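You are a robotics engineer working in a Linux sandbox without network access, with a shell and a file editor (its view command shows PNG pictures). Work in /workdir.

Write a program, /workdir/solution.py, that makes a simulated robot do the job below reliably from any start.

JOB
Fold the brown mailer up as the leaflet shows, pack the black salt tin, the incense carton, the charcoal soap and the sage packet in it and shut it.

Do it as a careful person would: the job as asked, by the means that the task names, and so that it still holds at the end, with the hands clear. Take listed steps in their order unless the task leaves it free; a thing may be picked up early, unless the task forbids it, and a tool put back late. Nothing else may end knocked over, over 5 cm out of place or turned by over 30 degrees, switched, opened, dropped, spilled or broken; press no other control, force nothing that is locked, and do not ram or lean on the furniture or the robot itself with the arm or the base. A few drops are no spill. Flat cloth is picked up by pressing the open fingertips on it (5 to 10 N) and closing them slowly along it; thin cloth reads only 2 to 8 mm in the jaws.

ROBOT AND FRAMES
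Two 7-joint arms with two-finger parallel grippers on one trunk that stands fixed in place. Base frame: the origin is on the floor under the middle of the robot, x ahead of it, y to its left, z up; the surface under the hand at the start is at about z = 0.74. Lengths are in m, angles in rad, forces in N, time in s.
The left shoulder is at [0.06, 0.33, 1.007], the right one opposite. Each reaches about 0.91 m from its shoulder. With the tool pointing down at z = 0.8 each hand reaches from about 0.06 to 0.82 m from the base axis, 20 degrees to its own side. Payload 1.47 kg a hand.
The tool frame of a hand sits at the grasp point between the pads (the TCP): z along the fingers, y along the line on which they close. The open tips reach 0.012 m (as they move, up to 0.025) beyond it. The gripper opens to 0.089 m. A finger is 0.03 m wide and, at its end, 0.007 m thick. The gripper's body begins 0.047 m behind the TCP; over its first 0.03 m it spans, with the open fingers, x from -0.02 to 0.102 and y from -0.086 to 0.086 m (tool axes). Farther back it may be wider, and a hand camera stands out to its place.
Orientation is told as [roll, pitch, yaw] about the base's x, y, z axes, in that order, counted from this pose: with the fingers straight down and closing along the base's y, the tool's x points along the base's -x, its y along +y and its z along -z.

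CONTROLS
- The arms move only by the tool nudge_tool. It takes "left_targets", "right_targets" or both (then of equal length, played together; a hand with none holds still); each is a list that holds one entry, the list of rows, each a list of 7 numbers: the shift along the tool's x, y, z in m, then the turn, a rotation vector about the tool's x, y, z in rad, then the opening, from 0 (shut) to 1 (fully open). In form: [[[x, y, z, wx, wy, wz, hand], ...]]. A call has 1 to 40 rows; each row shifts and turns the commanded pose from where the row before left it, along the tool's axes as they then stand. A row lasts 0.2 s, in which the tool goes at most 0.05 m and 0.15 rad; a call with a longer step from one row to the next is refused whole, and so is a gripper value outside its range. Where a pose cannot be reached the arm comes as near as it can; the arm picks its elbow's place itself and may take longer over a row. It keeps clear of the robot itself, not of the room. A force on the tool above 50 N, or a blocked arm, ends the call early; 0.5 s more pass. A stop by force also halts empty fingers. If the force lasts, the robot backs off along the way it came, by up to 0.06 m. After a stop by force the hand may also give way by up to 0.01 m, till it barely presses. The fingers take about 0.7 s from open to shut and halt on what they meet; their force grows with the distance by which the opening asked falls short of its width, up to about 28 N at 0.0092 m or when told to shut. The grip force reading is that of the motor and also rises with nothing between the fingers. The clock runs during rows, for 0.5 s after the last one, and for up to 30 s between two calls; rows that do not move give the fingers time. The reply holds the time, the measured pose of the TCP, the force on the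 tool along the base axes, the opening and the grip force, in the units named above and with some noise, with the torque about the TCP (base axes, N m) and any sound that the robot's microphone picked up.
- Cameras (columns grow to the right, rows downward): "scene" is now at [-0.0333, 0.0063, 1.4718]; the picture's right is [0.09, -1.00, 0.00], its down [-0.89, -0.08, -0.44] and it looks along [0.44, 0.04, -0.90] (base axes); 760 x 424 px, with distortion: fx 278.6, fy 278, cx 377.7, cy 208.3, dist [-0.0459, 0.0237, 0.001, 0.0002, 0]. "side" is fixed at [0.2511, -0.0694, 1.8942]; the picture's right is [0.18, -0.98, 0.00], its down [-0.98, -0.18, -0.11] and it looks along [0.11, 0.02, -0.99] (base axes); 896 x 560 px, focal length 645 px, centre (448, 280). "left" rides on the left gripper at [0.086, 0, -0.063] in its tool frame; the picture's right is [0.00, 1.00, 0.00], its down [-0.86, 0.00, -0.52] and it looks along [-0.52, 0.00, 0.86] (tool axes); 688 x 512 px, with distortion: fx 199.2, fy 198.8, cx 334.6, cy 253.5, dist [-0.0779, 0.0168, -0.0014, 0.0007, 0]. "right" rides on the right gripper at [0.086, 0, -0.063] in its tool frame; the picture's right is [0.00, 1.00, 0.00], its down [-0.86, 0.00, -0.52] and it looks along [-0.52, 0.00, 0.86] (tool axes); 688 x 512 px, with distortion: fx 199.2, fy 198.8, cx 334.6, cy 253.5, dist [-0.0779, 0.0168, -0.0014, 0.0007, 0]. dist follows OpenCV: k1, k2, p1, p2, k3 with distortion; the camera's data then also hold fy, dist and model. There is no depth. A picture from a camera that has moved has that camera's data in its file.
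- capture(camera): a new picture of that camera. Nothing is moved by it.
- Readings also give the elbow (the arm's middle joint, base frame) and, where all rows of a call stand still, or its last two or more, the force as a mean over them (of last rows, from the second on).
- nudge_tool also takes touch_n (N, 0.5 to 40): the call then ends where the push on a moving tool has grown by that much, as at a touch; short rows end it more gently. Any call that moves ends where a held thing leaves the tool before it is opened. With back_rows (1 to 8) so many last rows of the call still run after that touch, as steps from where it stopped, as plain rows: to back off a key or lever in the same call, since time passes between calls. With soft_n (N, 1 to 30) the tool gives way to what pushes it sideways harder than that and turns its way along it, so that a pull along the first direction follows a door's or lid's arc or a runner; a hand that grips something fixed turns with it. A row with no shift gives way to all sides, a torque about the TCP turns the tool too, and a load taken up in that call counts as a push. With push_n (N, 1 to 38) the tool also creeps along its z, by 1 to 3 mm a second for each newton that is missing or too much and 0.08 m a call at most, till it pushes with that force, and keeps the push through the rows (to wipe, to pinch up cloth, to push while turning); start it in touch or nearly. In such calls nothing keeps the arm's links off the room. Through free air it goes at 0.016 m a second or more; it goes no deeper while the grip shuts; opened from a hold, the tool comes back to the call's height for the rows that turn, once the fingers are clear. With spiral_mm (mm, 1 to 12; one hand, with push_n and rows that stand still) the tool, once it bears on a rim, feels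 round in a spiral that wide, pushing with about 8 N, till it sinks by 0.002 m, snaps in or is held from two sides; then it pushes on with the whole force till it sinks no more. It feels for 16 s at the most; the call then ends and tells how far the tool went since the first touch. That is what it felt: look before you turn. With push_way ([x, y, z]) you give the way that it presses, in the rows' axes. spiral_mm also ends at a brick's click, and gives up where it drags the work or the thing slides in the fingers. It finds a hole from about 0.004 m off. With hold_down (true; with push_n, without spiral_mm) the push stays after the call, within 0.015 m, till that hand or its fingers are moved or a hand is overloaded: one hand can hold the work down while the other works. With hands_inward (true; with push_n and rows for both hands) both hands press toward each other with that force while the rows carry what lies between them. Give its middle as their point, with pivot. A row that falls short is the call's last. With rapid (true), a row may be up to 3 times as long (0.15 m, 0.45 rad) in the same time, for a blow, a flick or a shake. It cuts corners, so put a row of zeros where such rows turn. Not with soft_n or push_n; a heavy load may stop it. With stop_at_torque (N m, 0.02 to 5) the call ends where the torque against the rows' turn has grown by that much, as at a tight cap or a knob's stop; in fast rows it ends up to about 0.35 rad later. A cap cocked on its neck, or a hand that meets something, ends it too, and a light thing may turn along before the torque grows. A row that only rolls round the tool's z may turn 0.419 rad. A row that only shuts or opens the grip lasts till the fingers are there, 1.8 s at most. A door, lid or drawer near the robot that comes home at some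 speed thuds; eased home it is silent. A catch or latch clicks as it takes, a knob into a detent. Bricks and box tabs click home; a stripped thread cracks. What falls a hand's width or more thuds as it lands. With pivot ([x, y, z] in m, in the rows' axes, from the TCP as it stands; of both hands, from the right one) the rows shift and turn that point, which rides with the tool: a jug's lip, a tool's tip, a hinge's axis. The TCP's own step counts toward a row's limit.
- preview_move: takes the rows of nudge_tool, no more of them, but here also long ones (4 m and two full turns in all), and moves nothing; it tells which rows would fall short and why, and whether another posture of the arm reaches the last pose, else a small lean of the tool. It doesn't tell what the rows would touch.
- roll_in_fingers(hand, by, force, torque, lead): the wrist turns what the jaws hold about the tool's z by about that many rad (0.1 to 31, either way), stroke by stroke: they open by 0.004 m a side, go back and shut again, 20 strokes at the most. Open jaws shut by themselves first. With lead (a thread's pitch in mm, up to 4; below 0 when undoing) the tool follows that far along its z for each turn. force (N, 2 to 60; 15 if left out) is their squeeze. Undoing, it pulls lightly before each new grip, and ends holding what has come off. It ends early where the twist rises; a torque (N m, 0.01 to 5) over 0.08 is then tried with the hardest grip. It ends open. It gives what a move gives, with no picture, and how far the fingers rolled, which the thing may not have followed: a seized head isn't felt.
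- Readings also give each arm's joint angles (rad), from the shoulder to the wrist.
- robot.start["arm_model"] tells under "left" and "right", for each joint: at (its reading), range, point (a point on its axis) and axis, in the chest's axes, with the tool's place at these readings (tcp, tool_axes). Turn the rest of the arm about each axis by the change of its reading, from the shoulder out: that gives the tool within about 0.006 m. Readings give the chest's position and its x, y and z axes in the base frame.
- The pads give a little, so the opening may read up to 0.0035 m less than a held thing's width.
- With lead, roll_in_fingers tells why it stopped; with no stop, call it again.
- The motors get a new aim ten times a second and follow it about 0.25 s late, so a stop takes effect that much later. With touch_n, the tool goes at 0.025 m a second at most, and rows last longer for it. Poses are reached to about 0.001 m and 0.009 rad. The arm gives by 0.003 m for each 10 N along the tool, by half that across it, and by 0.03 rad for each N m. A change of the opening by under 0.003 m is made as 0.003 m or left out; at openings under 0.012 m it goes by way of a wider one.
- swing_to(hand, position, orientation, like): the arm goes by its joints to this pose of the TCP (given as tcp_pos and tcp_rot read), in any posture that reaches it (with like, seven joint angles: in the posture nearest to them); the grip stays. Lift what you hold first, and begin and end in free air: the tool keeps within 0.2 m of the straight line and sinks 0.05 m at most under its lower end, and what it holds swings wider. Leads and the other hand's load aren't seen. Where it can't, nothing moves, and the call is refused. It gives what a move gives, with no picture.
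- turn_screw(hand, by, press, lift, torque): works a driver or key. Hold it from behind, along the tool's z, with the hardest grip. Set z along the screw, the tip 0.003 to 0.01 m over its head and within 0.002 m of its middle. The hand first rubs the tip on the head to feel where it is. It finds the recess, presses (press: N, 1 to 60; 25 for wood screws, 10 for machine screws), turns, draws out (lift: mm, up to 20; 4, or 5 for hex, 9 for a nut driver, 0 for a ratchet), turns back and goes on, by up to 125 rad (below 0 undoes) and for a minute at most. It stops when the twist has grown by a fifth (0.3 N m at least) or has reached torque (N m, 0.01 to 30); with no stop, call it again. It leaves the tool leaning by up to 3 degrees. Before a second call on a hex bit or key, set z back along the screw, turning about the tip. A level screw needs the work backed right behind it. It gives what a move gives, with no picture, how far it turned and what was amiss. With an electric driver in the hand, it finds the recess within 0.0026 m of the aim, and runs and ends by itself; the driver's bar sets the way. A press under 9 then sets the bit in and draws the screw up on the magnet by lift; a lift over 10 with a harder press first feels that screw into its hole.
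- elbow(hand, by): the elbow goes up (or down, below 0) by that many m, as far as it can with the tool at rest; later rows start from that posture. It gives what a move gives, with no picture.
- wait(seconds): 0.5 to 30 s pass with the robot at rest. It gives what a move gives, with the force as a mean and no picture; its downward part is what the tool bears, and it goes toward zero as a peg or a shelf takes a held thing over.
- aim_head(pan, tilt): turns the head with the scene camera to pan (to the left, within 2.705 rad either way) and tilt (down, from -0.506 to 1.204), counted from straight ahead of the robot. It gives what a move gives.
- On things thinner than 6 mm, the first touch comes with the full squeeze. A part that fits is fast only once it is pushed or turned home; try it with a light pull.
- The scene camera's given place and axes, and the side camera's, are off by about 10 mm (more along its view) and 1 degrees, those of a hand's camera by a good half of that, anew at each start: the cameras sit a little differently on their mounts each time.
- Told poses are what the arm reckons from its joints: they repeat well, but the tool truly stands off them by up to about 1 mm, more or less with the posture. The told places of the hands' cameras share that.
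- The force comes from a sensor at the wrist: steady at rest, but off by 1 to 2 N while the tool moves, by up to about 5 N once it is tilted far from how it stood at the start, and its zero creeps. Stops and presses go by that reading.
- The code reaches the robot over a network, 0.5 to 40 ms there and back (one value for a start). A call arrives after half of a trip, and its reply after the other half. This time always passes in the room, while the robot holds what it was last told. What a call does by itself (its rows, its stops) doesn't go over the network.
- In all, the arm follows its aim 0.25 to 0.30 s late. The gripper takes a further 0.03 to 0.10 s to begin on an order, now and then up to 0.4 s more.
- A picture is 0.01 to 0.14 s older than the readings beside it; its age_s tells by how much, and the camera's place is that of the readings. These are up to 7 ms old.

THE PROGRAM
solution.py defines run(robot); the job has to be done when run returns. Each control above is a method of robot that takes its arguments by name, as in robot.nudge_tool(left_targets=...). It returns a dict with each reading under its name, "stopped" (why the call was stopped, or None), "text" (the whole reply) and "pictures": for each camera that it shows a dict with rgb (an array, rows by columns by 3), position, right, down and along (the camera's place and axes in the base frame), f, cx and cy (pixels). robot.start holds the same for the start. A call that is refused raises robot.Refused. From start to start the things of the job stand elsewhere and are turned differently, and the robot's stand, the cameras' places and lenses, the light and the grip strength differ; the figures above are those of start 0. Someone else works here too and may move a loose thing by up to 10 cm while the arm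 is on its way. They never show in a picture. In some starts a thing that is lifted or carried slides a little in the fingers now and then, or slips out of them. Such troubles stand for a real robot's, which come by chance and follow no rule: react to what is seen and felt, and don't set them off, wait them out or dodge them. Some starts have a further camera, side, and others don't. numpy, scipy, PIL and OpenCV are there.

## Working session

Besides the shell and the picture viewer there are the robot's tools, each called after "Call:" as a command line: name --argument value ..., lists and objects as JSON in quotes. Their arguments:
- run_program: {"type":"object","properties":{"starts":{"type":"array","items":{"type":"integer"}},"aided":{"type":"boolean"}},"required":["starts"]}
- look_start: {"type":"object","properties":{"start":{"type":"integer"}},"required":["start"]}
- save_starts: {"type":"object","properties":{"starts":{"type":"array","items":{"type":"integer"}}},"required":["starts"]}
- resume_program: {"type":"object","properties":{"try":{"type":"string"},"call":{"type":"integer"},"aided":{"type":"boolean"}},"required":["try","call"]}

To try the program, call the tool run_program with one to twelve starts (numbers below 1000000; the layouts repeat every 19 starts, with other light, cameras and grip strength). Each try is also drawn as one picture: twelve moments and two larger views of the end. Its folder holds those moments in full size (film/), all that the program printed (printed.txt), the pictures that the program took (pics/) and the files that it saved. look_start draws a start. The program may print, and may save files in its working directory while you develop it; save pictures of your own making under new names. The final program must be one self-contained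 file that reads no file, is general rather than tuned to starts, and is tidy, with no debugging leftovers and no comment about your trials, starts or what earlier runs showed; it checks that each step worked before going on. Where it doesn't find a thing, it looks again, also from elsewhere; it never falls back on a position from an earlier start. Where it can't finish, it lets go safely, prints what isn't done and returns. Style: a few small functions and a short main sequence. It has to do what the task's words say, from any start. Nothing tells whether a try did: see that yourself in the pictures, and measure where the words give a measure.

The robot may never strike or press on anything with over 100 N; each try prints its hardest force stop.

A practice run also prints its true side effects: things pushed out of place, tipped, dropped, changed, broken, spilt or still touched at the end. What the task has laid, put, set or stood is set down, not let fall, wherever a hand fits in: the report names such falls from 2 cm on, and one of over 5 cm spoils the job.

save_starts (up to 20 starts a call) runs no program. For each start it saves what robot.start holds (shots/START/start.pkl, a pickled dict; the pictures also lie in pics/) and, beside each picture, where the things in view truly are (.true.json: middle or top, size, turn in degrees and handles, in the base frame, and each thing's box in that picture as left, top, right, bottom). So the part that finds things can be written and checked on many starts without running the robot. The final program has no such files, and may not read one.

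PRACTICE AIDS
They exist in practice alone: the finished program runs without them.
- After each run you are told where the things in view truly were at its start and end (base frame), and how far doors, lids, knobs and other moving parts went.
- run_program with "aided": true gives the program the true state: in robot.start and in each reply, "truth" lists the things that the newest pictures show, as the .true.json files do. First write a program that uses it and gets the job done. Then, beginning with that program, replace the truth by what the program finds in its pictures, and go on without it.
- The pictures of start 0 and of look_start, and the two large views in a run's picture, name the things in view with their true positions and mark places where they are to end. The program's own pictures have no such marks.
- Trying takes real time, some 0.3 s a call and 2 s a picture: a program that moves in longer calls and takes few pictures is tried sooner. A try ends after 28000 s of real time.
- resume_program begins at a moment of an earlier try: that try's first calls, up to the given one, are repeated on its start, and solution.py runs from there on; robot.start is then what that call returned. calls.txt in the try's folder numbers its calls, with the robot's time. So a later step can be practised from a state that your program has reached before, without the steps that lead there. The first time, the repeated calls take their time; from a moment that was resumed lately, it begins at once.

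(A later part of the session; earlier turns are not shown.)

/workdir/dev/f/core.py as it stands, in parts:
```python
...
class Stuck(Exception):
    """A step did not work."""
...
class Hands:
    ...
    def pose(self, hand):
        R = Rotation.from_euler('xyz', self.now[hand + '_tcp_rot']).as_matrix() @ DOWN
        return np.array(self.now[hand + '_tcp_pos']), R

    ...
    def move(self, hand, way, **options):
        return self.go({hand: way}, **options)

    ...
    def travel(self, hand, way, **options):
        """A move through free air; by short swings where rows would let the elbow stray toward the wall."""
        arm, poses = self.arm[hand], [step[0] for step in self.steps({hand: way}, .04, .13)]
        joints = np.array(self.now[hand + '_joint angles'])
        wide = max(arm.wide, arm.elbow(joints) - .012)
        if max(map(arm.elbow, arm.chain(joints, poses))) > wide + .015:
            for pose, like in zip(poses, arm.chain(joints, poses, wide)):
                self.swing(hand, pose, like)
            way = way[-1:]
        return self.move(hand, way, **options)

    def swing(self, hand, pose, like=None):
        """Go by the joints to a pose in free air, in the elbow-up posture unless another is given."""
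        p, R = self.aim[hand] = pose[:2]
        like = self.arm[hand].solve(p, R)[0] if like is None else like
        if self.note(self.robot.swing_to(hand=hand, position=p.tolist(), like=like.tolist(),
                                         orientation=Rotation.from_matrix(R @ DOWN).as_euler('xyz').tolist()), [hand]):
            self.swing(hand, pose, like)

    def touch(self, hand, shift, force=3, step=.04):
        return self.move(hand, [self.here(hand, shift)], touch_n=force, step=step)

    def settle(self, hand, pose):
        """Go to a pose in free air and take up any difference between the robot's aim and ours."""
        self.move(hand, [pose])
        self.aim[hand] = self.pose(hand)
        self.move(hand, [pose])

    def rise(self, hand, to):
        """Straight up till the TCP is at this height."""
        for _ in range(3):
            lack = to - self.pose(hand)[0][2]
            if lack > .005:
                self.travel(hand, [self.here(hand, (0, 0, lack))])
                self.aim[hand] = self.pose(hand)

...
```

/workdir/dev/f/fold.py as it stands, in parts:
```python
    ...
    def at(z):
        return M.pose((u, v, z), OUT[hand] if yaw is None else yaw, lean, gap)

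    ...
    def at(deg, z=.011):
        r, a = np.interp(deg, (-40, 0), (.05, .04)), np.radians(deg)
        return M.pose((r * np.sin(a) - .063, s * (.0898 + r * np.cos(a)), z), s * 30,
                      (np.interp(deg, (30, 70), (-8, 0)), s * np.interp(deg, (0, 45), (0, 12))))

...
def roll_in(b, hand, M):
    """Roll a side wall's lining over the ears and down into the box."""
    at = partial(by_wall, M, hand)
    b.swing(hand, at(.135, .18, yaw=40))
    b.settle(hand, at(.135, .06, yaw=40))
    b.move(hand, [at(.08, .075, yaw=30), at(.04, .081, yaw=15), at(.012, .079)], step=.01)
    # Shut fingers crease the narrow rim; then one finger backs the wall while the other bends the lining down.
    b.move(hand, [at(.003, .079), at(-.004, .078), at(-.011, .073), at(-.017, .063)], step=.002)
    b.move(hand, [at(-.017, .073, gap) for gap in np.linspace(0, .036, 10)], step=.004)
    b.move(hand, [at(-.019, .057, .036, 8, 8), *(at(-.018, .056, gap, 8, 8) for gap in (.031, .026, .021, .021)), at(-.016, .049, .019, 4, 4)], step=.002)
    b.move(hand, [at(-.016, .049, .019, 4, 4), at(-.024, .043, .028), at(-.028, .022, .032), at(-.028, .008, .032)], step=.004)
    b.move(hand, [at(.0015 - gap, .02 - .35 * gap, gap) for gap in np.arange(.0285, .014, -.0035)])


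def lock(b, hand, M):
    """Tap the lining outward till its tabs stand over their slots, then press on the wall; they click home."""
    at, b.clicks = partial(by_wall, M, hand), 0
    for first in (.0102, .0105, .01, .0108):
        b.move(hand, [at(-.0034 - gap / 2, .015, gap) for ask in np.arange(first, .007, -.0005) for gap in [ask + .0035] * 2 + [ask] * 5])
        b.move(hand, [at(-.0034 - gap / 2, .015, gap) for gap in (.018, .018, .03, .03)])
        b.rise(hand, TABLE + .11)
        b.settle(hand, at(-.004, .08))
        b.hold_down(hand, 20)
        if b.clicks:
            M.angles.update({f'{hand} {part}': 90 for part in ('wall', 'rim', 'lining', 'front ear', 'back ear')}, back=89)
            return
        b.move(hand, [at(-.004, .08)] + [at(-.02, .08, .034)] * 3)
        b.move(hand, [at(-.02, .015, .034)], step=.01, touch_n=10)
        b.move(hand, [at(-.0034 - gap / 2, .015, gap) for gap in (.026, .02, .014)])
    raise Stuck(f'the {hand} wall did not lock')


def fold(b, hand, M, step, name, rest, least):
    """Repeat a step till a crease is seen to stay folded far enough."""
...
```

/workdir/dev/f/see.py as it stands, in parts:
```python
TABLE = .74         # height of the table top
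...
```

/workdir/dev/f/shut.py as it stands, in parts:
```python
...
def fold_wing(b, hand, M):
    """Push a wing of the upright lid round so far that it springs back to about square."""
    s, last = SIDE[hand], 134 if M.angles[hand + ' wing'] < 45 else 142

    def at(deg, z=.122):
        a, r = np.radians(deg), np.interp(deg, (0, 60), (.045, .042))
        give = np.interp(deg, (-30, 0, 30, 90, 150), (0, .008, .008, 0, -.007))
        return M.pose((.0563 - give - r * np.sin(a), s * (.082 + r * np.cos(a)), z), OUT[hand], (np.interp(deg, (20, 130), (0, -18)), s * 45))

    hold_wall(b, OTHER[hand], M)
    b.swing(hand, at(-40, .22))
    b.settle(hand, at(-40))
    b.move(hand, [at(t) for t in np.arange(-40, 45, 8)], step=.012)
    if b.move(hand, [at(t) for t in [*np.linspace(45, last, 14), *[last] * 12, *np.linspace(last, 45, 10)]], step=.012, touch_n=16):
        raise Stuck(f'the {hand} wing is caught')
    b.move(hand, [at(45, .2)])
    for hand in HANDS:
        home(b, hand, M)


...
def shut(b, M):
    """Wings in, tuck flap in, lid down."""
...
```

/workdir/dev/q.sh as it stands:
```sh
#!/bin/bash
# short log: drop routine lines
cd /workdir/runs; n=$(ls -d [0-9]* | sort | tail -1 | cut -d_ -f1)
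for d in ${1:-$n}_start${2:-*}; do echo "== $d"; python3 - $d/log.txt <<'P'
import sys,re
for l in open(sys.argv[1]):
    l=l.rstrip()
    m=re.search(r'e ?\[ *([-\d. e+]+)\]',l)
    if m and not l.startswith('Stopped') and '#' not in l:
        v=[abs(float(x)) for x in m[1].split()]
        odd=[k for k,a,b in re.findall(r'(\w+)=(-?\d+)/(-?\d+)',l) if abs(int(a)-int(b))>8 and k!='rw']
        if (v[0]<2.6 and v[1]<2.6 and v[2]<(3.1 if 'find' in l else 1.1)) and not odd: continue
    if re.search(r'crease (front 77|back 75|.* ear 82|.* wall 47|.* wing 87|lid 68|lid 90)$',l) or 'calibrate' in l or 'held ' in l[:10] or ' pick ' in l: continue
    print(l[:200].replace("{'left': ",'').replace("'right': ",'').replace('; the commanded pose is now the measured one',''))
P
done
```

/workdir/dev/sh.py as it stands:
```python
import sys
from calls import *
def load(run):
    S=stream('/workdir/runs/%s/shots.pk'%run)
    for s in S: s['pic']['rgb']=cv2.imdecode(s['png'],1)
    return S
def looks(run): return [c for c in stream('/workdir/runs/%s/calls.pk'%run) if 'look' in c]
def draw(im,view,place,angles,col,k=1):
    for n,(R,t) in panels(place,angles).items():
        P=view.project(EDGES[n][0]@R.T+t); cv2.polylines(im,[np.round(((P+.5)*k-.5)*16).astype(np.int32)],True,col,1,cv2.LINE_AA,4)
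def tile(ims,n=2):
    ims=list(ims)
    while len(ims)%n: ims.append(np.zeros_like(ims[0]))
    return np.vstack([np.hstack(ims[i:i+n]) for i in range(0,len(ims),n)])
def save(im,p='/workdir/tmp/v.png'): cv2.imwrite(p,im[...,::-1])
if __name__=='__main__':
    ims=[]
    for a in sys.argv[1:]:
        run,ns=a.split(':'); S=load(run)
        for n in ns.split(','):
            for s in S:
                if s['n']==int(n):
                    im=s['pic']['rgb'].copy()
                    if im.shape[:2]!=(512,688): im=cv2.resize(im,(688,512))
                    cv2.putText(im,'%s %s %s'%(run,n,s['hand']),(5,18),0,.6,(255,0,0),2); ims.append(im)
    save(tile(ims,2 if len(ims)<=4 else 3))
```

```bash
cd /workdir; tail -22 runs/077_start0/log.txt | cut -c1-200; dev/py dev/calls.py 077_start0 600 647 lrj | cut -c1-220 | tail -24; dev/py dev/calls.py 074_start10 733 760 rj | cut -c1-170 | tail -16
```

```text
    held charcoal soap [ 1.9 -0.3  4.5] 0
536 find sage packet e [ 0.6 -0.4  0. ]
540 pick sage packet right [ 0.314 -0.397 48.   ] 0.0716 5.5
  #541 bring/carry/travel: stopped in row 11 (right hand): the held thing left the tool; the commanded pose is now the measured one
544 pack/fell_inside e[-2.2 -0.3 -0.3] 
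545 find sage packet e [-1.7 -1.  -1. ]
545 inside sage packet False
551 find sage packet e [ 0.8 -3.2 -1. ]
556 find sage packet e [ 1.  -1.6 -1. ]
560 pick sage packet right [  0.333  -0.3   242.   ] 0.0716 5.6
566 pack/put_in e[ 0.1 -0.5  0.3] 
    held sage packet [-0.6 -0.7  6.5] 0
579 find black salt tin e [-1.2 -0.4  0. ]
583 pick black salt tin left [ 0.647  0.329 45.062] 0.048 18.6
589 pack/put_in e[-1.2  1.1  0.6] 
    held black salt tin [4.8 0.5 7.5] 5
609 shut/fold_wing/hold_wall e[ 0.2 -0.3  0.3] 
624 shut e[-1.1  0.7 -0.1] lg=86/87
625 crease left wing 87
636 shut/fold_wing/hold_wall e[-1.   0.8 -0.1] ll=86/90 lr=94/90
  SHORT 646 let_go right [0.422 0.004 0.885] [-3.4  6.3  0. ] [0.559, -0.003, 0.143, 2.466, 1.78, 0.382, 0.693]
Stopped: the right wing is caught. Not done: shut the mailer.
620 travel nu |l tip[-30.6 259.9 199.6] g89 F[ 0.4 -0.3  0.8] q[-0.18 -0.53  0.01  2.57  0.01  1.1   1.38] |r tip[-36.1 -96.5  95.6] g0 F[-0.   0.5 -1.5] q[ 0.71  0.08  0.21  2.31 -0.2   0.67 -1.97]
621 travel nu |l tip[-30.6 259.9 199.6] g89 F[ 0.5 -0.3  0.5] q[-0.18 -0.53  0.01  2.57  0.01  1.1   1.38] |r tip[ -27.9 -260.4  200.2] g89 F[ 0.3  0.5 -1.2] q[ 0.57 -0.36 -0.    2.45  0.    1.05 -2.48]
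622 swing sw |l tip[-30.6 259.9 199.6] g89 F[ 0.5 -0.1  0.8] q[-0.18 -0.53  0.01  2.57  0.01  1.1   1.38] |r tip[ -28.7 -260.   200. ] g89 F[ 0.1  0.4 -1.5] q[ 0.5  -0.36  0.06  2.44  0.02  1.06  2.13]
  look 624 [0.392 0.123 0.   ] {'left wing': 86, 'left rim': 92, 'right rim': 94, 'left wall': 90, 'right wall': 90, 'right front ear': 90, 'left front ear': 90, 'left lining': 88, 'right lining': 86}
626 travel nu |l tip[-29.9 260.8 199.3] g89 F[0.8 0.5 0.6] q[-0.19 -0.56  0.01  2.59  0.    1.1   1.38] |r tip[ -30.3 -259.6  200. ] g89 F[ 0.   0.4 -1.3] q[ 0.5  -0.36  0.06  2.44  0.02  1.06  2.13]
627 swing sw |l tip[-30.2 261.  199.5] g89 F[ 0.6 -0.2  0.7] q[-0.18 -0.56 -0.    2.59  0.    1.1  -2.62] |r tip[ -30.3 -259.6  199.9] g89 F[-0.1  0.6 -1.3] q[ 0.5  -0.36  0.06  2.44  0.02  1.06  2.13]
628 hold_wall nu |l tip[-31.   90.5 119.4] g0 F[ 0.6 -0.1  0.7] q[ 0.18 -0.51  0.24  2.8   0.1   0.72 -2.73] |r tip[ -30.1 -259.7  199.8] g89 F[-0.1  0.7 -1.6] q[ 0.5  -0.36  0.06  2.44  0.02  1.06  2.13]
629 settle nu |l tip[-31.3  90.2  79.9] g0 F[ 0.4 -0.2  0.8] q[ 0.17 -0.39  0.26  2.85  0.08  0.55 -2.71] |r tip[ -30.2 -259.5  199.9] g89 F[-0.1  0.7 -1.5] q[ 0.5  -0.36  0.06  2.44  0.02  1.06  2.13]
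630 settle nu |l tip[-30.1  91.4  80. ] g0 F[ 0.8 -0.2  0.9] q[ 0.17 -0.4   0.26  2.86  0.08  0.54 -2.71] |r tip[ -30.1 -259.5  199.9] g89 F[ 0.   0.6 -1.5] q[ 0.5  -0.36  0.06  2.44  0.02  1.06  2.13]
631 touch nu |l tip[-30.1  90.9  67.8] g0 F[ 0.7 -0.1  1.2] q[ 0.17 -0.35  0.26  2.87  0.07  0.48 -2.7 ] |r tip[ -30.1 -259.6  199.9] g89 F[-0.1  0.7 -1.3] q[ 0.5  -0.36  0.06  2.44  0.02  1.06  2.13]
632 hold_down nu |l tip[-29.8  89.6  67.1] g0 F[-5.4  0.6 15.9] q[ 0.17 -0.35  0.26  2.86  0.07  0.48 -2.7 ] |r tip[ -30.4 -259.6  200. ] g89 F[ 0.   0.6 -1.3] q[ 0.5  -0.36  0.06  2.44  0.02  1.06  2.13]
633 hold_down nu |l tip[-29.7  89.5  66.9] g0 F[-5.1  4.6 35.7] q[ 0.17 -0.35  0.26  2.87  0.07  0.47 -2.7 ] |r tip[ -30.6 -259.7  200. ] g89 F[ 0.   0.6 -1.3] q[ 0.5  -0.36  0.06  2.44  0.02  1.06  2.13]
634 hold_down nu |l tip[-29.8  89.5  66.9] g0 F[-1.5  0.2 34.9] q[ 0.18 -0.36  0.25  2.88  0.08  0.46 -2.7 ] |r tip[ -30.5 -259.7  200. ] g89 F[ 0.   0.6 -1.3] q[ 0.5  -0.36  0.06  2.44  0.02  1.06  2.13]
  look 636 [0.393 0.123 0.   ] {'left rim': 94, 'left front ear': 90, 'left wall': 90, 'left lining': 86, 'left wing': 86, 'left back ear': 90, 'front': 90, 'lid': 2, 'back': 89, 'tuck': 9}
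638 swing sw |l tip[-30.8  89.5  66.9] g0 F[-1.8  0.3 34.5] q[ 0.18 -0.36  0.25  2.88  0.08  0.46 -2.7 ] |r tip[  84.6 -124.7  228.9] g89 F[-0.7  0.8 -1.6] q[ 0.45  0.01 -0.02  2.18  1.    0.86  1.35]
639 settle nu |l tip[-30.2  88.9  67.1] g0 F[-2.5 -2.  37.8] q[ 0.18 -0.35  0.25  2.88  0.07  0.45 -2.7 ] |r tip[  79.3 -112.4  123.8] g6 F[-8.3  1.2  5.9] q[0.44 0.18 0.01 2.23 1.21 0.75 1.08]
640 settle nu |l tip[-29.8  88.5  67.3] g0 F[ 0.2 -2.6 33. ] q[ 0.18 -0.35  0.25  2.88  0.08  0.45 -2.7 ] |r tip[  80.2 -111.1  123.8] g4 F[-9.9  8.   9. ] q[0.44 0.19 0.01 2.22 1.2  0.77 1.09]
641 fold_wing nu |l tip[-28.3  87.4  67.2] g0 F[ 2.3 -2.3 35.6] q[ 0.18 -0.35  0.25  2.88  0.08  0.44 -2.7 ] |r tip[  35.4 -126.7  124.9] g3 F[  5.1 -12.3   6.1] q[0.49 0.   0.06 2.46 1.41 0.59 0.95]
642 fold_wing nu |l tip[-30.7  92.7  67.1] g0 F[ 0.4  8.9 35.6] q[ 0.17 -0.36  0.25  2.88  0.06  0.46 -2.7 ] |r tip[  39.  -108.5  128. ] g3 F[ 2.6 -6.3 -1. ] q[ 0.56 -0.01  0.14  2.47  1.8   0.36  0.68]
643 let_go nu |l tip[-30.9  92.3  65.8] g10 F[-0.5  6.8 34.9] q[ 0.17 -0.36  0.25  2.88  0.06  0.46 -2.7 ] |r tip[  39.  -108.3  128.3] g3 F[ 2.6 -6.2 -0.5] q[ 0.56 -0.01  0.14  2.47  1.8   0.36  0.68]
644 touch nu |l tip[-32.6  92.8  70.3] g8 F[0.8 0.  0.9] q[ 0.18 -0.38  0.25  2.88  0.06  0.5  -2.7 ] |r tip[  35.  -101.9  128.1] g3 F[-0.5  0.4 -2.2] q[ 0.56 -0.    0.14  2.47  1.78  0.38  0.69]
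645 touch nu |l tip[-30.8  89.9 166.9] g8 F[ 0.5 -0.2  0.3] q[ 0.22 -0.62  0.18  2.73  0.07  0.87 -2.72] |r tip[  34.9 -101.9  128. ] g3 F[-0.5  0.5 -1.9] q[ 0.56 -0.    0.14  2.47  1.78  0.38  0.69]
646 let_go nu |l tip[-30.8  89.9 166.6] g8 F[ 0.5 -0.2  0.4] q[ 0.22 -0.62  0.18  2.73  0.07  0.87 -2.72] |r tip[  35.1 -101.6  127.9] g11 F[ 0.2  0.2 -1.7] q[ 0.56 -0.    0.14  2.47  1.78  0.38  0.69]
647 touch nu |l tip[-30.8  89.9 166.7] g8 F[0.8 0.  0.3] q[ 0.22 -0.62  0.18  2.73  0.07  0.87 -2.72] |r tip[  36.1 -102.2  227.7] g11 F[-0.3  0.7 -1.4] q[ 0.52 -0.24  0.16  2.48  1.27  0.44  1.25]
  look 743 [0.384 0.032 1.   ] {'left rim': 94, 'left front ear': 90, 'left wall': 90, 'left lining': 86, 'left wing': 85, 'left back ear': 90, 'front': 90, 'back': 89, '
745 swing sw |r tip[  85.4 -124.   227.9] g89 F[-1.9 -0.9 -1.9] q[ 0.24 -0.09 -0.02  2.27  0.95  1.02  1.23]
746 settle nu |r tip[  85.8 -114.5  121.5] g0 F[-1.8 -0.8 -1.3] q[ 0.25  0.1  -0.    2.34  1.12  0.88  0.97]
747 settle nu |r tip[  85.  -114.6  122.5] g0 F[-2.  -0.6 -1.6] q[ 0.25  0.09 -0.    2.34  1.11  0.87  0.98]
748 fold_wing nu |r tip[  22.4 -114.7  122.4] g0 F[-0.5 -4.7 -1.7] q[ 0.28 -0.12  0.04  2.59  1.23  0.77  0.91]
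749 fold_wing nu |r tip[  20.3 -110.3  122.3] g0 F[-1.9 -1.1 -1.8] q[ 0.29 -0.13  0.04  2.6   1.26  0.76  0.88]
750 fold_wing nu |r tip[  19.4 -109.4  200.9] g0 F[-1.7 -0.9 -1.8] q[ 0.26 -0.32  0.05  2.57  1.06  0.87  1.16]
751 rise nu |r tip[  20.8 -110.2  200.5] g0 F[-2.2 -0.8 -2. ] q[ 0.26 -0.32  0.05  2.57  1.05  0.87  1.16]
752 swing sw |r tip[  20.7 -110.3  200.4] g0 F[-2. -1. -2.] q[ 0.26 -0.32  0.05  2.57  1.05  0.87  1.16]
753 swing sw |r tip[  20.7 -110.2  200.4] g0 F[-2.1 -1.2 -2. ] q[ 0.26 -0.32  0.05  2.57  1.05  0.87  1.16]
754 swing sw |r tip[  20.7 -110.2  200.4] g0 F[-1.8 -1.  -2. ] q[ 0.26 -0.32  0.05  2.57  1.05  0.87  1.16]
755 travel nu |r tip[  20.7 -110.2  200.4] g0 F[-1.8 -1.  -1.9] q[ 0.26 -0.32  0.05  2.57  1.05  0.87  1.16]
756 swing sw |r tip[  20.7 -110.2  200.4] g0 F[-1.5 -0.9 -1.9] q[ 0.26 -0.32  0.05  2.57  1.05  0.87  1.16]
757 travel nu |r tip[ -30.8 -257.   201.5] g89 F[-1.   0.   0.2] q[ 0.   -0.57  0.26  2.59  0.23  1.09  1.68]
758 swing sw |r tip[ -30.2 -257.4  199.3] g89 F[-0.8 -0.2  0.2] q[ 0.3  -0.52  0.03  2.57  0.02  1.09  1.88]
  look 760 [ 0.381  0.031 -1.   ] {'right wing': 86, 'left wing': 85, 'right rim': 93, 'left rim': 94, 'right wall': 90, 'right front ear': 90, 'right lining': 86, 'left 
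```

```bash
cd /workdir; grep -h "heard" runs/*/log.txt runs/*/printed.txt 2>/dev/null | sed 's/.*heard/heard/' | cut -c1-50 | sort | uniq -c | sort -rn | head; dev/py dev/calls.py 077_start4 455 480 l | cut -c1-150
```

```text
     24 heard: click, click
      1 heard: thud
      1 heard: click, click']
455 settle nu |l tip[ -6.5 228.1  59.5] g0 F[-0.7 -0.3 -0.5]
456 settle nu |l tip[ -3.9 228.2  61. ] g0 F[-0.7 -0.3 -0.4]
457 roll_in nu |l tip[ -6.1 104.8  79.7] g0 F[-0.6  0.1  0.6]
458 roll_in nu |l tip[-5.  75.4 66.5] g0 F[-0.6  1.8  5.6]
459 roll_in nu |l tip[-6.4 94.4 73.4] g36 F[-1.1 -0.4  1.5]
460 roll_in nu |l tip[-5.2 85.7 51.6] g20 F[-1.4 -2.2  6.3]
461 roll_in nu |l tip[-6.6 80.9  8.4] g32 F[-0.8 -1.3  0.6]
462 roll_in nu |l tip[-5.9 87.6 15.1] g14 F[-0.6 -0.3 -0.5]
463 roll_in nu |l tip[-7.2 88.3 14.9] g14 F[-0.9 -0.4 -0.3]
464 roll_in nu |l tip[-7.2 87.7 15.1] g14 F[ 0.4  1.3 -0.2]
465 lock nu |l tip[-7.2 89.9 14.7] g10 F[ 0.1  1.4 -0.1]
466 lock nu |l tip[-6.8 89.7 14.8] g10 F[-0.9  2.1 -0.3]
467 lock nu |l tip[-7.3 89.1 15.4] g30 F[-0.8 -0.5 -0.3]
468 travel nu |l tip[-6.9 89.6 85.6] g30 F[-0.7 -0.7 -0.5]
469 settle nu |l tip[-8.3 89.  79.6] g0 F[-0.6 -0.5 -0.1]
470 settle nu |l tip[-7.  89.4 79.5] g0 F[-0.8 -0.5 -0.3]
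471 touch nu |l tip[-6.9 89.5 65.9] g0 F[-0.7  0.1  0.6]
472 hold_down nu |l tip[-6.8 88.4 66. ] g0 F[-4.3  0.   8.8]
473 hold_down nu |l tip[-6.8 88.3 65.6] g0 F[-2.2  3.2 20. ]
474 hold_down nu |l tip[-6.8 88.3 65.6] g0 F[-0.2  1.1 20.7]
475 lock nu |l tip[-12.5  92.6  67.8] g34 F[-0.6 -0.6 -0.3]
476 lock nu |l tip[-13.8  92.8   3.3] g34 F[-2.   0.5  2.2]
477 lock nu |l tip[-13.3  92.4   3.1] g14 F[-0.8 -1.9  1.8]
478 lock nu |l tip[-13.5  91.1   3. ] g10 F[-1.3 -5.7  1. ]
479 lock nu |l tip[-13.7  90.9   3.1] g9 F[-1.3 -4.8  1.2]
480 lock nu |l tip[-13.1  92.5   3.2] g30 F[-0.7  0.   1.2]
```

```bash
cd /workdir; python3 - <<'E'
p='dev/f/fold.py'; s=open(p).read()
s=s.replace('''    at = partial(by_wall, M, hand)
    b.swing(hand, at(.135, .18, yaw=40))''','''    at, b.clicks = partial(by_wall, M, hand), 0
    b.swing(hand, at(.135, .18, yaw=40))''')
s=s.replace('''    at, b.clicks = partial(by_wall, M, hand), 0
    for first in''','''    at = partial(by_wall, M, hand)
    for first in''')
s=s.replace('''        b.move(hand, [at(-.004, .08)] + [at(-.02, .08, .034)] * 3)
''','''        b.rise(hand, TABLE + .11)
        b.settle(hand, at(-.02, .085, .034))
''')
open(p,'w').write(s)
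p='dev/f/core.py'; s=open(p).read()
s=s.replace("self.swing(hand, pose, like)\n            way = way[-1:]","self.swing(hand, (*pose[:2], self.gap[hand]), like)\n            way = way[-1:]")
s=s.replace('''in the elbow-up posture unless another is given."""''','''in the elbow-up posture unless another is given; then set the grip."""''')
s=s.replace('''[hand]):
            self.swing(hand, pose, like)
''','''[hand]):
            self.swing(hand, pose, like)
        elif abs(pose[2] - self.gap[hand]) > .003:
            self.move(hand, [pose])
''')
open(p,'w').write(s)
p='dev/f/shut.py'; s=open(p).read()
s=s.replace('''    if b.move(hand, [at(t) for t in [*np.linspace(45, last, 14), *[last] * 12, *np.linspace(last, 45, 10)]], step=.012, touch_n=16):
        raise Stuck(f'the {hand} wing is caught')
    b.move(hand, [at(45, .2)])
''','''    b.move(hand, [at(t) for t in [*np.linspace(45, last, 14), *[last] * 12, *np.linspace(last, 45, 10)]], step=.012, touch_n=16)
    b.move(hand, [at(45), at(45, .2)])
''')
open(p,'w').write(s)
E
grep -n "def swing" -A12 dev/f/core.py; dev/py dev/fake.py 4 | cut -c1-250; dev/mkf.sh hook.py
```

```text
189:    def swing(self, hand, pose, like=None):
190-        """Go by the joints to a pose in free air, in the elbow-up posture unless another is given; then set the grip."""
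191-        p, R = self.aim[hand] = pose[:2]
192-        like = self.arm[hand].solve(p, R)[0] if like is None else like
193-        if self.note(self.robot.swing_to(hand=hand, position=p.tolist(), like=like.tolist(),
194-                                         orientation=Rotation.from_matrix(R @ DOWN).as_euler('xyz').tolist()), [hand]):
195-            self.swing(hand, pose, like)
196-        elif abs(pose[2] - self.gap[hand]) > .003:
197-            self.move(hand, [pose])
198-
199-    def touch(self, hand, shift, force=3, step=.04):
200-        return self.move(hand, [self.here(hand, shift)], touch_n=force, step=step)
201-
4 [0.38 0.04 0.  ] 0.30 t 836 n 496 elbow[back_ear:l]=9 elbow[back_ear/home:l]=10 j4[bring/carry:l]=104 j4[pack/bring:l]=93 box[pack/home:l]=15
ok
```

Call:
run_program --starts '[0,4]' --aided true

```text
start 0: the program ran to its end; ended at 1169 s after 684 calls; force stops 0; side effects: none; picture: runs/078_start0/film.png
truly, at the start (base frame, m): brown mailer middle [0.389, -0.002, 0.741], turned -90.0 degrees; black salt tin middle [0.355, 0.302, 0.749], turned -117.0 degrees; brown mailer inside top [0.393, -0.002, 0.743], turned -90.0 degrees; incense carton middle [0.323, 0.426, 0.749], turned -26.0 degrees; charcoal soap middle [0.357, -0.302, 0.749], turned -95.0 degrees; sage packet middle [0.313, -0.397, 0.749], turned 138.0 degrees; leaflet middle [0.595, -0.393, 0.873], turned -77.0 degrees; brown mailer right lid wing middle [0.563, -0.107, 0.741], turned to 0.0 degrees (shut 90.0, open 0.0); brown mailer right back ear middle [0.475, -0.117, 0.741], turned to 0.0 degrees (shut 90.0, open 0.0); brown mailer right inner wall middle [0.389, -0.196, 0.741], turned to 0.0 degrees (shut 90.0, open 0.0); brown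 mailer right wall top middle [0.389, -0.162, 0.741], turned to 0.0 degrees (shut 90.0, open 0.0); brown mailer left inner wall middle [0.389, 0.192, 0.741], turned to 0.0 degrees (shut 90.0, open 0.0); brown mailer left wall top middle [0.389, 0.158, 0.741], turned to 0.0 degrees (shut 90.0, open 0.0); brown mailer left outer wall middle [0.389, 0.123, 0.741], turned to -0.0 degrees (shut 90.0, open 0.0); brown mailer right outer wall middle [0.389, -0.127, 0.741], turned to -0.0 degrees (shut 90.0, open 0.0); brown mailer left back ear middle [0.475, 0.113, 0.741], turned to 0.0 degrees (shut 90.0, open 0.0)
truly, at the end (base frame, m): brown mailer middle [0.39, 0.121, 0.741], turned -88.0 degrees; brown mailer inside top [0.394, 0.121, 0.743], turned -88.0 degrees; brown mailer right wall top middle [0.393, 0.031, 0.804], turned to 93.3 degrees (shut 90.0, open 0.0); brown mailer left wall top middle [0.387, 0.211, 0.804], turned to 93.0 degrees (shut 90.0, open 0.0); brown mailer right outer wall middle [0.393, 0.027, 0.773], turned to 89.6 degrees (shut 90.0, open 0.0); brown mailer left outer wall middle [0.387, 0.214, 0.773], turned to 89.6 degrees (shut 90.0, open 0.0); brown mailer right lid wing middle [0.394, 0.039, 0.779], turned to 89.0 degrees (shut 90.0, open 0.0); brown mailer right inner wall middle [0.393, 0.035, 0.773], turned to 86.1 degrees (shut 90.0, open 0.0); brown mailer left inner wall middle [0.387, 0.207, 0.773], turned to 86.3 degrees (shut 90.0, open 0.0); brown mailer lid middle [0.391, 0.121, 0.802], turned to 91.5 degrees (shut 90.0, open 0.0); brown mailer front wall middle [0.333, 0.119, 0.773], turned to 89.7 degrees (shut 90.0, open 0.0); brown mailer tuck flap middle [0.336, 0.119, 0.772], turned to 88.1 degrees (shut 90.0, open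 0.0); brown mailer back wall middle [0.446, 0.123, 0.773], turned to 90.7 degrees (shut 90.0, open 0.0); leaflet middle [0.595, -0.393, 0.873], turned -77.0 degrees
truly, parts that move: brown mailer right lid wing turns from 90 (shut) to 0 (open) degrees: 0 at the start, -1 to 89 on the way, 89 at the end; brown mailer right back ear turns from 90 (shut) to 0 (open) degrees: 0 at the start, -1.7 to 131.6 on the way, 89.5 at the end; brown mailer right inner wall turns from 90 (shut) to 0 (open) degrees: 0 at the start, 0 to 102.5 on the way, 86.1 at the end; brown mailer right wall top turns from 90 (shut) to 0 (open) degrees: 0 at the start, -0.3 to 99.7 on the way, 93.3 at the end; brown mailer left inner wall turns from 90 (shut) to 0 (open) degrees: 0 at the start, 0 to 103.5 on the way, 86.3 at the end; brown mailer left wall top turns from 90 (shut) to 0 (open) degrees: 0 at the start, -0.2 to 98.1 on the way, 93 at the end; brown mailer left outer wall turns from 90 (shut) to 0 (open) degrees: -0 at the start, -0 to 91.1 on the way, 89.6 at the end; brown mailer right outer wall turns from 90 (shut) to 0 (open) degrees: -0 at the start, -0 to 91.2 on the way, 89.6 at the end

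start 4: the program ran to its end; ended at 1127 s after 671 calls; force stops 0; side effects: none; picture: runs/078_start4/film.png
truly, at the start (base frame, m): brown mailer middle [0.477, -0.071, 0.741], turned -116.0 degrees; black salt tin middle [0.622, 0.19, 0.749], turned 125.0 degrees; brown mailer inside top [0.481, -0.073, 0.743], turned -116.0 degrees; incense carton middle [0.492, 0.218, 0.749], turned -90.0 degrees; charcoal soap middle [0.399, -0.412, 0.749], turned 147.0 degrees; sage packet middle [0.535, -0.429, 0.749], turned 103.0 degrees; brown mailer left front ear middle [0.451, 0.071, 0.741], turned to -0.0 degrees (shut 90.0, open 0.0); brown mailer left outer wall middle [0.533, 0.041, 0.741], turned to -0.0 degrees (shut 90.0, open 0.0); brown mailer left wall top middle [0.548, 0.072, 0.741], turned to 0.0 degrees (shut 90.0, open 0.0); brown mailer left inner wall middle [0.564, 0.103, 0.741], turned to 0.0 degrees (shut 90.0, open 0.0); brown mailer front wall middle [0.399, -0.032, 0.741], turned to 0.0 degrees (shut 90.0, open 0.0); brown mailer left back ear middle [0.606, -0.006, 0.741], turned to 0.0 degrees (shut 90.0, open 0.0); brown mailer right inner wall middle [0.391, -0.245, 0.741], turned to 0.0 degrees (shut 90.0, open 0.0); brown mailer right wall top middle [0.407, -0.214, 0.741], turned to 0.0 degrees (shut 90.0, open 0.0); brown mailer back wall middle [0.557, -0.11, 0.741], turned to -0.0 degrees (shut 90.0, open 0.0); brown mailer right outer wall middle [0.422, -0.183, 0.741], turned to -0.0 degrees (shut 90.0, open 0.0)
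truly, at the end (base frame, m): brown mailer middle [0.386, 0.031, 0.741], turned -89.0 degrees; black salt tin middle [0.401, 0.032, 0.753], turned 84.0 degrees; brown mailer inside top [0.39, 0.032, 0.743], turned -89.0 degrees; incense carton middle [0.401, 0.095, 0.752], turned 180.0 degrees; charcoal soap middle [0.406, -0.032, 0.752], turned -177.0 degrees; sage packet middle [0.354, 0.03, 0.752], turned 92.0 degrees; brown mailer right lid wing middle [0.412, -0.052, 0.855], turned to 85.9 degrees (shut 90.0, open 0.0); brown mailer left lid wing middle [0.408, 0.116, 0.855], turned to 85.2 degrees (shut 90.0, open 0.0); brown mailer right wall top middle [0.387, -0.059, 0.804], turned to 94.3 degrees (shut 90.0, open 0.0); brown mailer left wall top middle [0.384, 0.122, 0.804], turned to 93.4 degrees (shut 90.0, open 0.0); brown mailer right outer wall middle [0.388, -0.062, 0.773], turned to 89.6 degrees (shut 90.0, open 0.0); brown mailer left outer wall middle [0.384, 0.125, 0.773], turned to 89.6 degrees (shut 90.0, open 0.0); brown mailer right inner wall middle [0.387, -0.055, 0.773], turned to 85.0 degrees (shut 90.0, open 0.0); brown mailer left inner wall middle [0.384, 0.118, 0.773], turned to 85.9 degrees (shut 90.0, open 0.0); brown mailer left back ear middle [0.415, 0.122, 0.772], turned to 89.5 degrees (shut 90.0, open 0.0); brown mailer tuck flap middle [0.397, 0.032, 0.92], turned to 65.6 degrees (shut 90.0, open 0.0)
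truly, parts that move: brown mailer left front ear turns from 90 (shut) to 0 (open) degrees: -0 at the start, -8.7 to 129.1 on the way, 89.5 at the end; brown mailer left outer wall turns from 90 (shut) to 0 (open) degrees: -0 at the start, -0 to 91.1 on the way, 89.6 at the end; brown mailer left wall top turns from 90 (shut) to 0 (open) degrees: 0 at the start, -0.2 to 98.6 on the way, 93.4 at the end; brown mailer left inner wall turns from 90 (shut) to 0 (open) degrees: 0 at the start, 0 to 104.1 on the way, 85.9 at the end; brown mailer front wall turns from 90 (shut) to 0 (open) degrees: 0 at the start, 0 to 139.1 on the way, 89.6 at the end; brown mailer left back ear turns from 90 (shut) to 0 (open) degrees: 0 at the start, -1.2 to 136.3 on the way, 89.5 at the end; brown mailer right inner wall turns from 90 (shut) to 0 (open) degrees: 0 at the start, 0 to 109.9 on the way, 85 at the end; brown mailer right wall top turns from 90 (shut) to 0 (open) degrees: 0 at the start, -0.3 to 99.6 on the way, 94.3 at the end
```

```bash
cd /workdir; dev/q.sh
```

```text
== 078_start0
18 find black salt tin e [-0.9 -3.2  0. ]
work (array([0.4 , 0.13, 0.  ]), array([0.4 , 0.13, 0.  ])) desk [ 0.49 -0.03  0.  ] stand [ 0.595 -0.388 14.   ]
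  #36 park/set_down/carry: stopped in row 9 (left hand): the held thing left the tool
81 slide (0, 0.195), (0, -0.195)} [ 0.388 -0.002  0.062] [0.4  0.13 0.  ]
98 slide (0, 0.195), (0, -0.195)} [ 0.382  0.096 -0.692] [0.4  0.13 0.  ]
  #415 lock/hold_down/touch: heard: click, click
  #442 lock/hold_down/touch: heard: click, click
451  e[ 0.  -2.7 -0. ] rbe=90/90 rfe=90/90 rl=86/90 rr=94/90 rw=90/90
  #465 bring/carry/travel: stopped in row 8 (left hand): the held thing left the tool
468 pack/fell_inside e[-0.6 -3.6 -0.5]
469 find incense carton None
469 inside incense carton False
  #536 pack/bring/swing: stopped (right hand): the held thing left the tool
541 find sage packet e [ 2.9  1.6 -1. ]
541 inside sage packet False
680 shut e[-2.4  0.2  1.3] lid=92/90
== 078_start4
work (array([0.44, 0.04, 0.  ]), array([0.39, 0.04, 0.  ])) desk [ 0.59 -0.13  0.  ] stand [ 0.735 -0.478  2.   ]
50 find black salt tin e [-2.1 -2.9  0. ]
78 slide (0, 0.195), (0, -0.195)} [  0.478  -0.072 -26.415] [0.44 0.04 0.  ]
97 slide (0, 0.195), (0, -0.195)} [ 0.456  0.031 -5.024] [0.44 0.04 0.  ]
184 slide (0, 0.195), (0, -0.195)} [ 0.447  0.04  -1.613] [0.39 0.04 0.  ]
  #435 lock: heard: click, click
  #462 lock: heard: click, click
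477  e[ 0.4 -2.6  0.4] rbe=90/90 rfe=90/90 rl=88/90 rr=91/90 rw=90/90
658 shut/tuck_in e[ 0.7  0.1 -0.3] lid=11/68
```

```bash
cd /workdir; tail -12 runs/078_start4/log.txt | cut -c1-200; cat runs/078_start4/printed.txt | tail; dev/py dev/calls.py 078_start4 640 672 lr | cut -c1-160; tail -8 runs/078_start0/log.txt | cut -c1-150;  dev/py dev/calls.py 078_start0 655 680 lr | cut -c1-160
```

```text
    held black salt tin [4.3 0.7 6.5] 0
589 shut/fold_wing/hold_wall e[ 0.9 -0.6 -0.1] rr=94/90
605 shut e[-0.5  0.8 -0.4] lg=85/87 rl=85/90
606 crease left wing 87
617 shut/fold_wing/hold_wall e[ 0.7  1.2 -0.7] lr=94/90
636 shut e[-0.2  0.9  0.6] rg=86/87
637 crease right wing 87
645 shut e[-0.7  1.3  0. ] 
658 shut/tuck_in e[ 0.7  0.1 -0.3] lid=11/68
659 crease lid 68
667 shut e[-1.8  0.8  0.4] 
668 crease lid 90
640 back_stop nu |l tip[ 93.4 172.2  49.7] g0 F[-0.5 -0.2 -0.1] |r tip[ -21.4 -256.7  200.1] g89 F[ 0.6  0.3 -0.6]
641 settle nu |l tip[91.   1.7 35.1] g0 F[-1.1 -0.4 -0.2] |r tip[ -21.3 -256.7  200.1] g89 F[ 0.3  0.1 -0.5]
642 settle nu |l tip[89.2  1.4 34.9] g0 F[-0.9 -0.3  0. ] |r tip[ -21.3 -256.5  200.1] g89 F[ 0.4  0.3 -0.5]
643 back_stop nu |l tip[69.9  1.2 35.8] g0 F[ 0.  -0.4  0.1] |r tip[ -21.3 -256.6  200.1] g89 F[ 0.6  0.3 -0.6]
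  look 645 [0.385 0.032 1.   ] {'back': 90, 'left back ear': 90, 'left wing': 85, 'right back ear': 90, 'left lining': 86, 'left rim': 93, 'left wall': 90, 'rig
647 swing sw |l tip[71.7  0.2 35.3] g0 F[-0.6 -0.3 -0.1] |r tip[ -30.1 -198.3  282.7] g89 F[ 0.4  0.2 -0.6]
648 swing nu |l tip[71.7  0.2 35.3] g0 F[-0.5 -0.4  0. ] |r tip[ -30.1 -198.3  270. ] g30 F[ 0.3  0.1 -0.6]
649 settle nu |l tip[71.8  0.3 35.3] g0 F[-0.6 -0.3 -0.1] |r tip[ 46.9   1.4 249.9] g30 F[ 0.5  0.1 -0.3]
650 settle nu |l tip[71.8  0.1 35.3] g0 F[-0.7 -0.3 -0.1] |r tip[ 45.4   2.6 248.6] g30 F[ 0.6  0.1 -0.3]
651 tuck_in nu |l tip[71.8  0.2 35.3] g0 F[-0.7 -0.4 -0.2] |r tip[ 45.7   1.7 234.2] g30 F[ 0.6  0.1 -0.5]
652 touch nu |l tip[71.8  0.1 35.4] g0 F[-0.6 -0.4 -0.1] |r tip[ 45.8   1.8 230.5] g30 F[0.2 0.1 0.2]
653 lead_lid nu |l tip[71.8  0.1 35.4] g0 F[-0.8 -0.4 -0.1] |r tip[-84.8   1.6  65.8] g30 F[ 0.5 -0.  -0.4]
654 lead_lid nu |l tip[71.8  0.2 35.3] g0 F[-0.6 -0.4  0. ] |r tip[-57.9   1.9  84.1] g30 F[ 0.3 -0.1 -0.7]
655 lead_lid nu |l tip[71.8  0.1 35.4] g0 F[-0.7 -0.4  0. ] |r tip[-61.3   1.6  63.8] g30 F[-0.  -0.5  1.5]
656 lead_lid nu |l tip[71.8  0.1 35.3] g0 F[-0.6 -0.4  0.1] |r tip[-73.8   1.9  64.5] g30 F[ 0.2 -0.3 -0.6]
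  look 658 [0.385 0.032 1.   ] {'back': 91, 'front': 90, 'lid': 11, 'left back ear': 90, 'left wing': 85, 'right back ear': 90, 'left lining': 86, 'left front e
660 press_lid nu |l tip[71.7  0.1 35.4] g0 F[-0.8 -0.5 -0.2] |r tip[-29.1   0.4 139.4] g30 F[-0.4  0.   0.2]
661 press_lid nu |l tip[71.8  0.1 35.4] g0 F[-0.6 -0.5 -0.1] |r tip[-34.2   0.5  61. ] g30 F[-0.8  0.4  1.6]
662 press_lid wa |l tip[71.8  0.2 35.4] g0 F[-0.6 -0.5 -0.1] |r tip[-34.2   0.5  61. ] g30 F[-0.8  0.3  1. ]
663 travel nu |l tip[71.9  0.2 35.2] g0 F[-0.8 -0.3 -0.2] |r tip[-33.9   0.5 144.4] g30 F[ 0.5  0.1 -1. ]
664 travel nu |l tip[71.8  0.1 35.3] g0 F[-0.7 -0.6 -0.1] |r tip[-33.9  -0.2 200. ] g89 F[ 0.4  0.1 -0.7]
665 swing sw |l tip[71.7 -0.5 35. ] g0 F[-0.8 -0.2 -0.1] |r tip[ -31.4 -259.5  200.2] g89 F[ 0.3  0.3 -0.3]
  look 667 [0.386 0.031 1.   ] {'back': 90, 'lid': 10, 'left back ear': 90, 'left wing': 85, 'right back ear': 90, 'left lining': 86, 'left rim': 93, 'left wall
669 shut nu |l tip[ 91.3 221.7 150. ] g0 F[-0.7 -0.6 -0.1] |r tip[ -31.3 -257.8  200.3] g89 F[ 0.6  0.4 -0.7]
670 travel nu |l tip[-35.2 260.4 199.6] g89 F[-0.4 -0.5  0.4] |r tip[ -31.4 -257.7  200.2] g89 F[ 0.5  0.3 -0.6]
671 swing sw |l tip[-33.6 260.5 199.6] g89 F[-0.6 -0.5  0. ] |r tip[ -31.3 -257.8  200.3] g89 F[ 0.3  0.3 -0.7]
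633 shut/fold_wing/hold_wall e[-1.   0.5 -0.5] ll=86/90 lr=94/90
649 shut e[-1.6  0.2 -0.3] rg=84/87
650 crease right wing 87
658 shut e[-1.8  0.2  0.9] 
671 shut/tuck_in e[-0.  -0.9  0.6] lg=88/87 lid=68/68 rg=88/87 tuck=104/100
672 crease lid 68
680 shut e[-2.4  0.2  1.3] lid=92/90
681 crease lid 90
655 settle nu |l tip[87.6 -1.1 34.4] g0 F[ 1.1 -0.2  0.7] |r tip[ -25.1 -259.1  200.2] g89 F[ 0.   0.7 -1.1]
656 back_stop nu |l tip[69.6 -1.  34.6] g0 F[ 1.5 -0.   0. ] |r tip[ -25.1 -259.1  200.2] g89 F[-0.1  0.6 -1. ]
  look 658 [0.389 0.122 1.   ] {'back': 90, 'left back ear': 90, 'left wing': 86, 'right back ear': 90, 'left lining': 86, 'left rim': 93, 'left wall': 90, 'rig
660 swing sw |l tip[71.5 -0.9 34.6] g0 F[0.9 0.1 0.3] |r tip[ -29.3 -199.4  282.5] g89 F[-0.1  0.9 -0.9]
661 swing nu |l tip[71.5 -0.9 34.6] g0 F[0.9 0.1 0.1] |r tip[ -29.1 -199.4  269.9] g30 F[-0.1  0.8 -0.9]
662 settle nu |l tip[71.5 -0.8 34.6] g0 F[1.1 0.2 0.4] |r tip[ 44.8   1.  249. ] g30 F[ 0.   0.8 -1.1]
663 settle nu |l tip[71.5 -0.9 34.5] g0 F[1.1 0.2 0.5] |r tip[ 45.2   1.5 249.6] g30 F[-0.1  0.9 -1.1]
664 tuck_in nu |l tip[71.5 -1.  34.6] g0 F[1.2 0.3 0.4] |r tip[ 45.4   1.4 235.2] g30 F[-0.3  0.6 -0.8]
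665 touch nu |l tip[71.5 -0.9 34.6] g0 F[1.1 0.1 0.4] |r tip[ 45.7   1.3 230.6] g30 F[-0.6  0.6  0. ]
666 lead_lid nu |l tip[71.8 -0.9 34.7] g0 F[2.2 0.2 0.5] |r tip[-85.8  -1.2  67.3] g30 F[-2.3  0.6  0.1]
667 lead_lid nu |l tip[72.6 -0.4 34.9] g0 F[4.1 0.5 0.5] |r tip[-60.2  -0.5  85.1] g30 F[-3.1  1.3  0.2]
668 lead_lid nu |l tip[72.3 -0.5 35. ] g0 F[3.6 0.7 0.7] |r tip[-63.4  -0.7  63.4] g30 F[-2.5  0.6 -0.4]
669 lead_lid nu |l tip[71.2 -1.  34.5] g0 F[1.2 0.3 0.4] |r tip[-74.8  -1.2  64.4] g30 F[-0.3  0.7 -1.2]
  look 671 [0.39  0.121 2.   ] {'tuck': 104, 'back': 90, 'front': 90, 'lid': 68, 'left back ear': 90, 'right back ear': 90, 'left wing': 88, 'right wing': 88, '
673 press_lid nu |l tip[70.3 -1.1 34.7] g0 F[1.1 0.4 0.5] |r tip[-30.3  -1.  139.9] g30 F[-0.2  0.9 -1.4]
674 press_lid nu |l tip[70.3 -1.2 34.7] g0 F[1.  0.3 0.4] |r tip[-34.3  -1.3  63.1] g30 F[-2.1 -0.8  4.7]
675 press_lid wa |l tip[70.3 -1.2 34.7] g0 F[0.8 0.3 0.4] |r tip[-34.4  -1.3  63. ] g30 F[-2.3 -0.8  4.6]
676 travel nu |l tip[70.4 -1.1 34.7] g0 F[0.9 0.3 0.4] |r tip[-34.5  -1.9 142.5] g30 F[-0.1  1.  -1.1]
677 travel nu |l tip[70.4 -1.1 34.6] g0 F[1.  0.2 0.4] |r tip[-34.8  -1.3 199.7] g88 F[ 0.2  0.5 -1.1]
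678 swing sw |l tip[70.4 -1.6 34.6] g0 F[1.  0.1 0.3] |r tip[ -27.6 -260.9  199.8] g88 F[-0.2  1.2 -1.3]
  look 680 [0.39  0.121 2.   ] {'back': 91, 'lid': 92, 'left back ear': 90, 'left wing': 89, 'right back ear': 90, 'left lining': 86, 'left rim': 93, 'left wall
```

```bash
cd /workdir; dev/py dev/sh.py 078_start4:657,658,666,667 078_start0:670,671,679,680; python3 -c "
import cv2; im=cv2.imread('tmp/v.png'); cv2.imwrite('tmp/v.png',cv2.resize(im,None,fx=.7,fy=.7,interpolation=cv2.INTER_AREA))"
```

```text
(no output)
```

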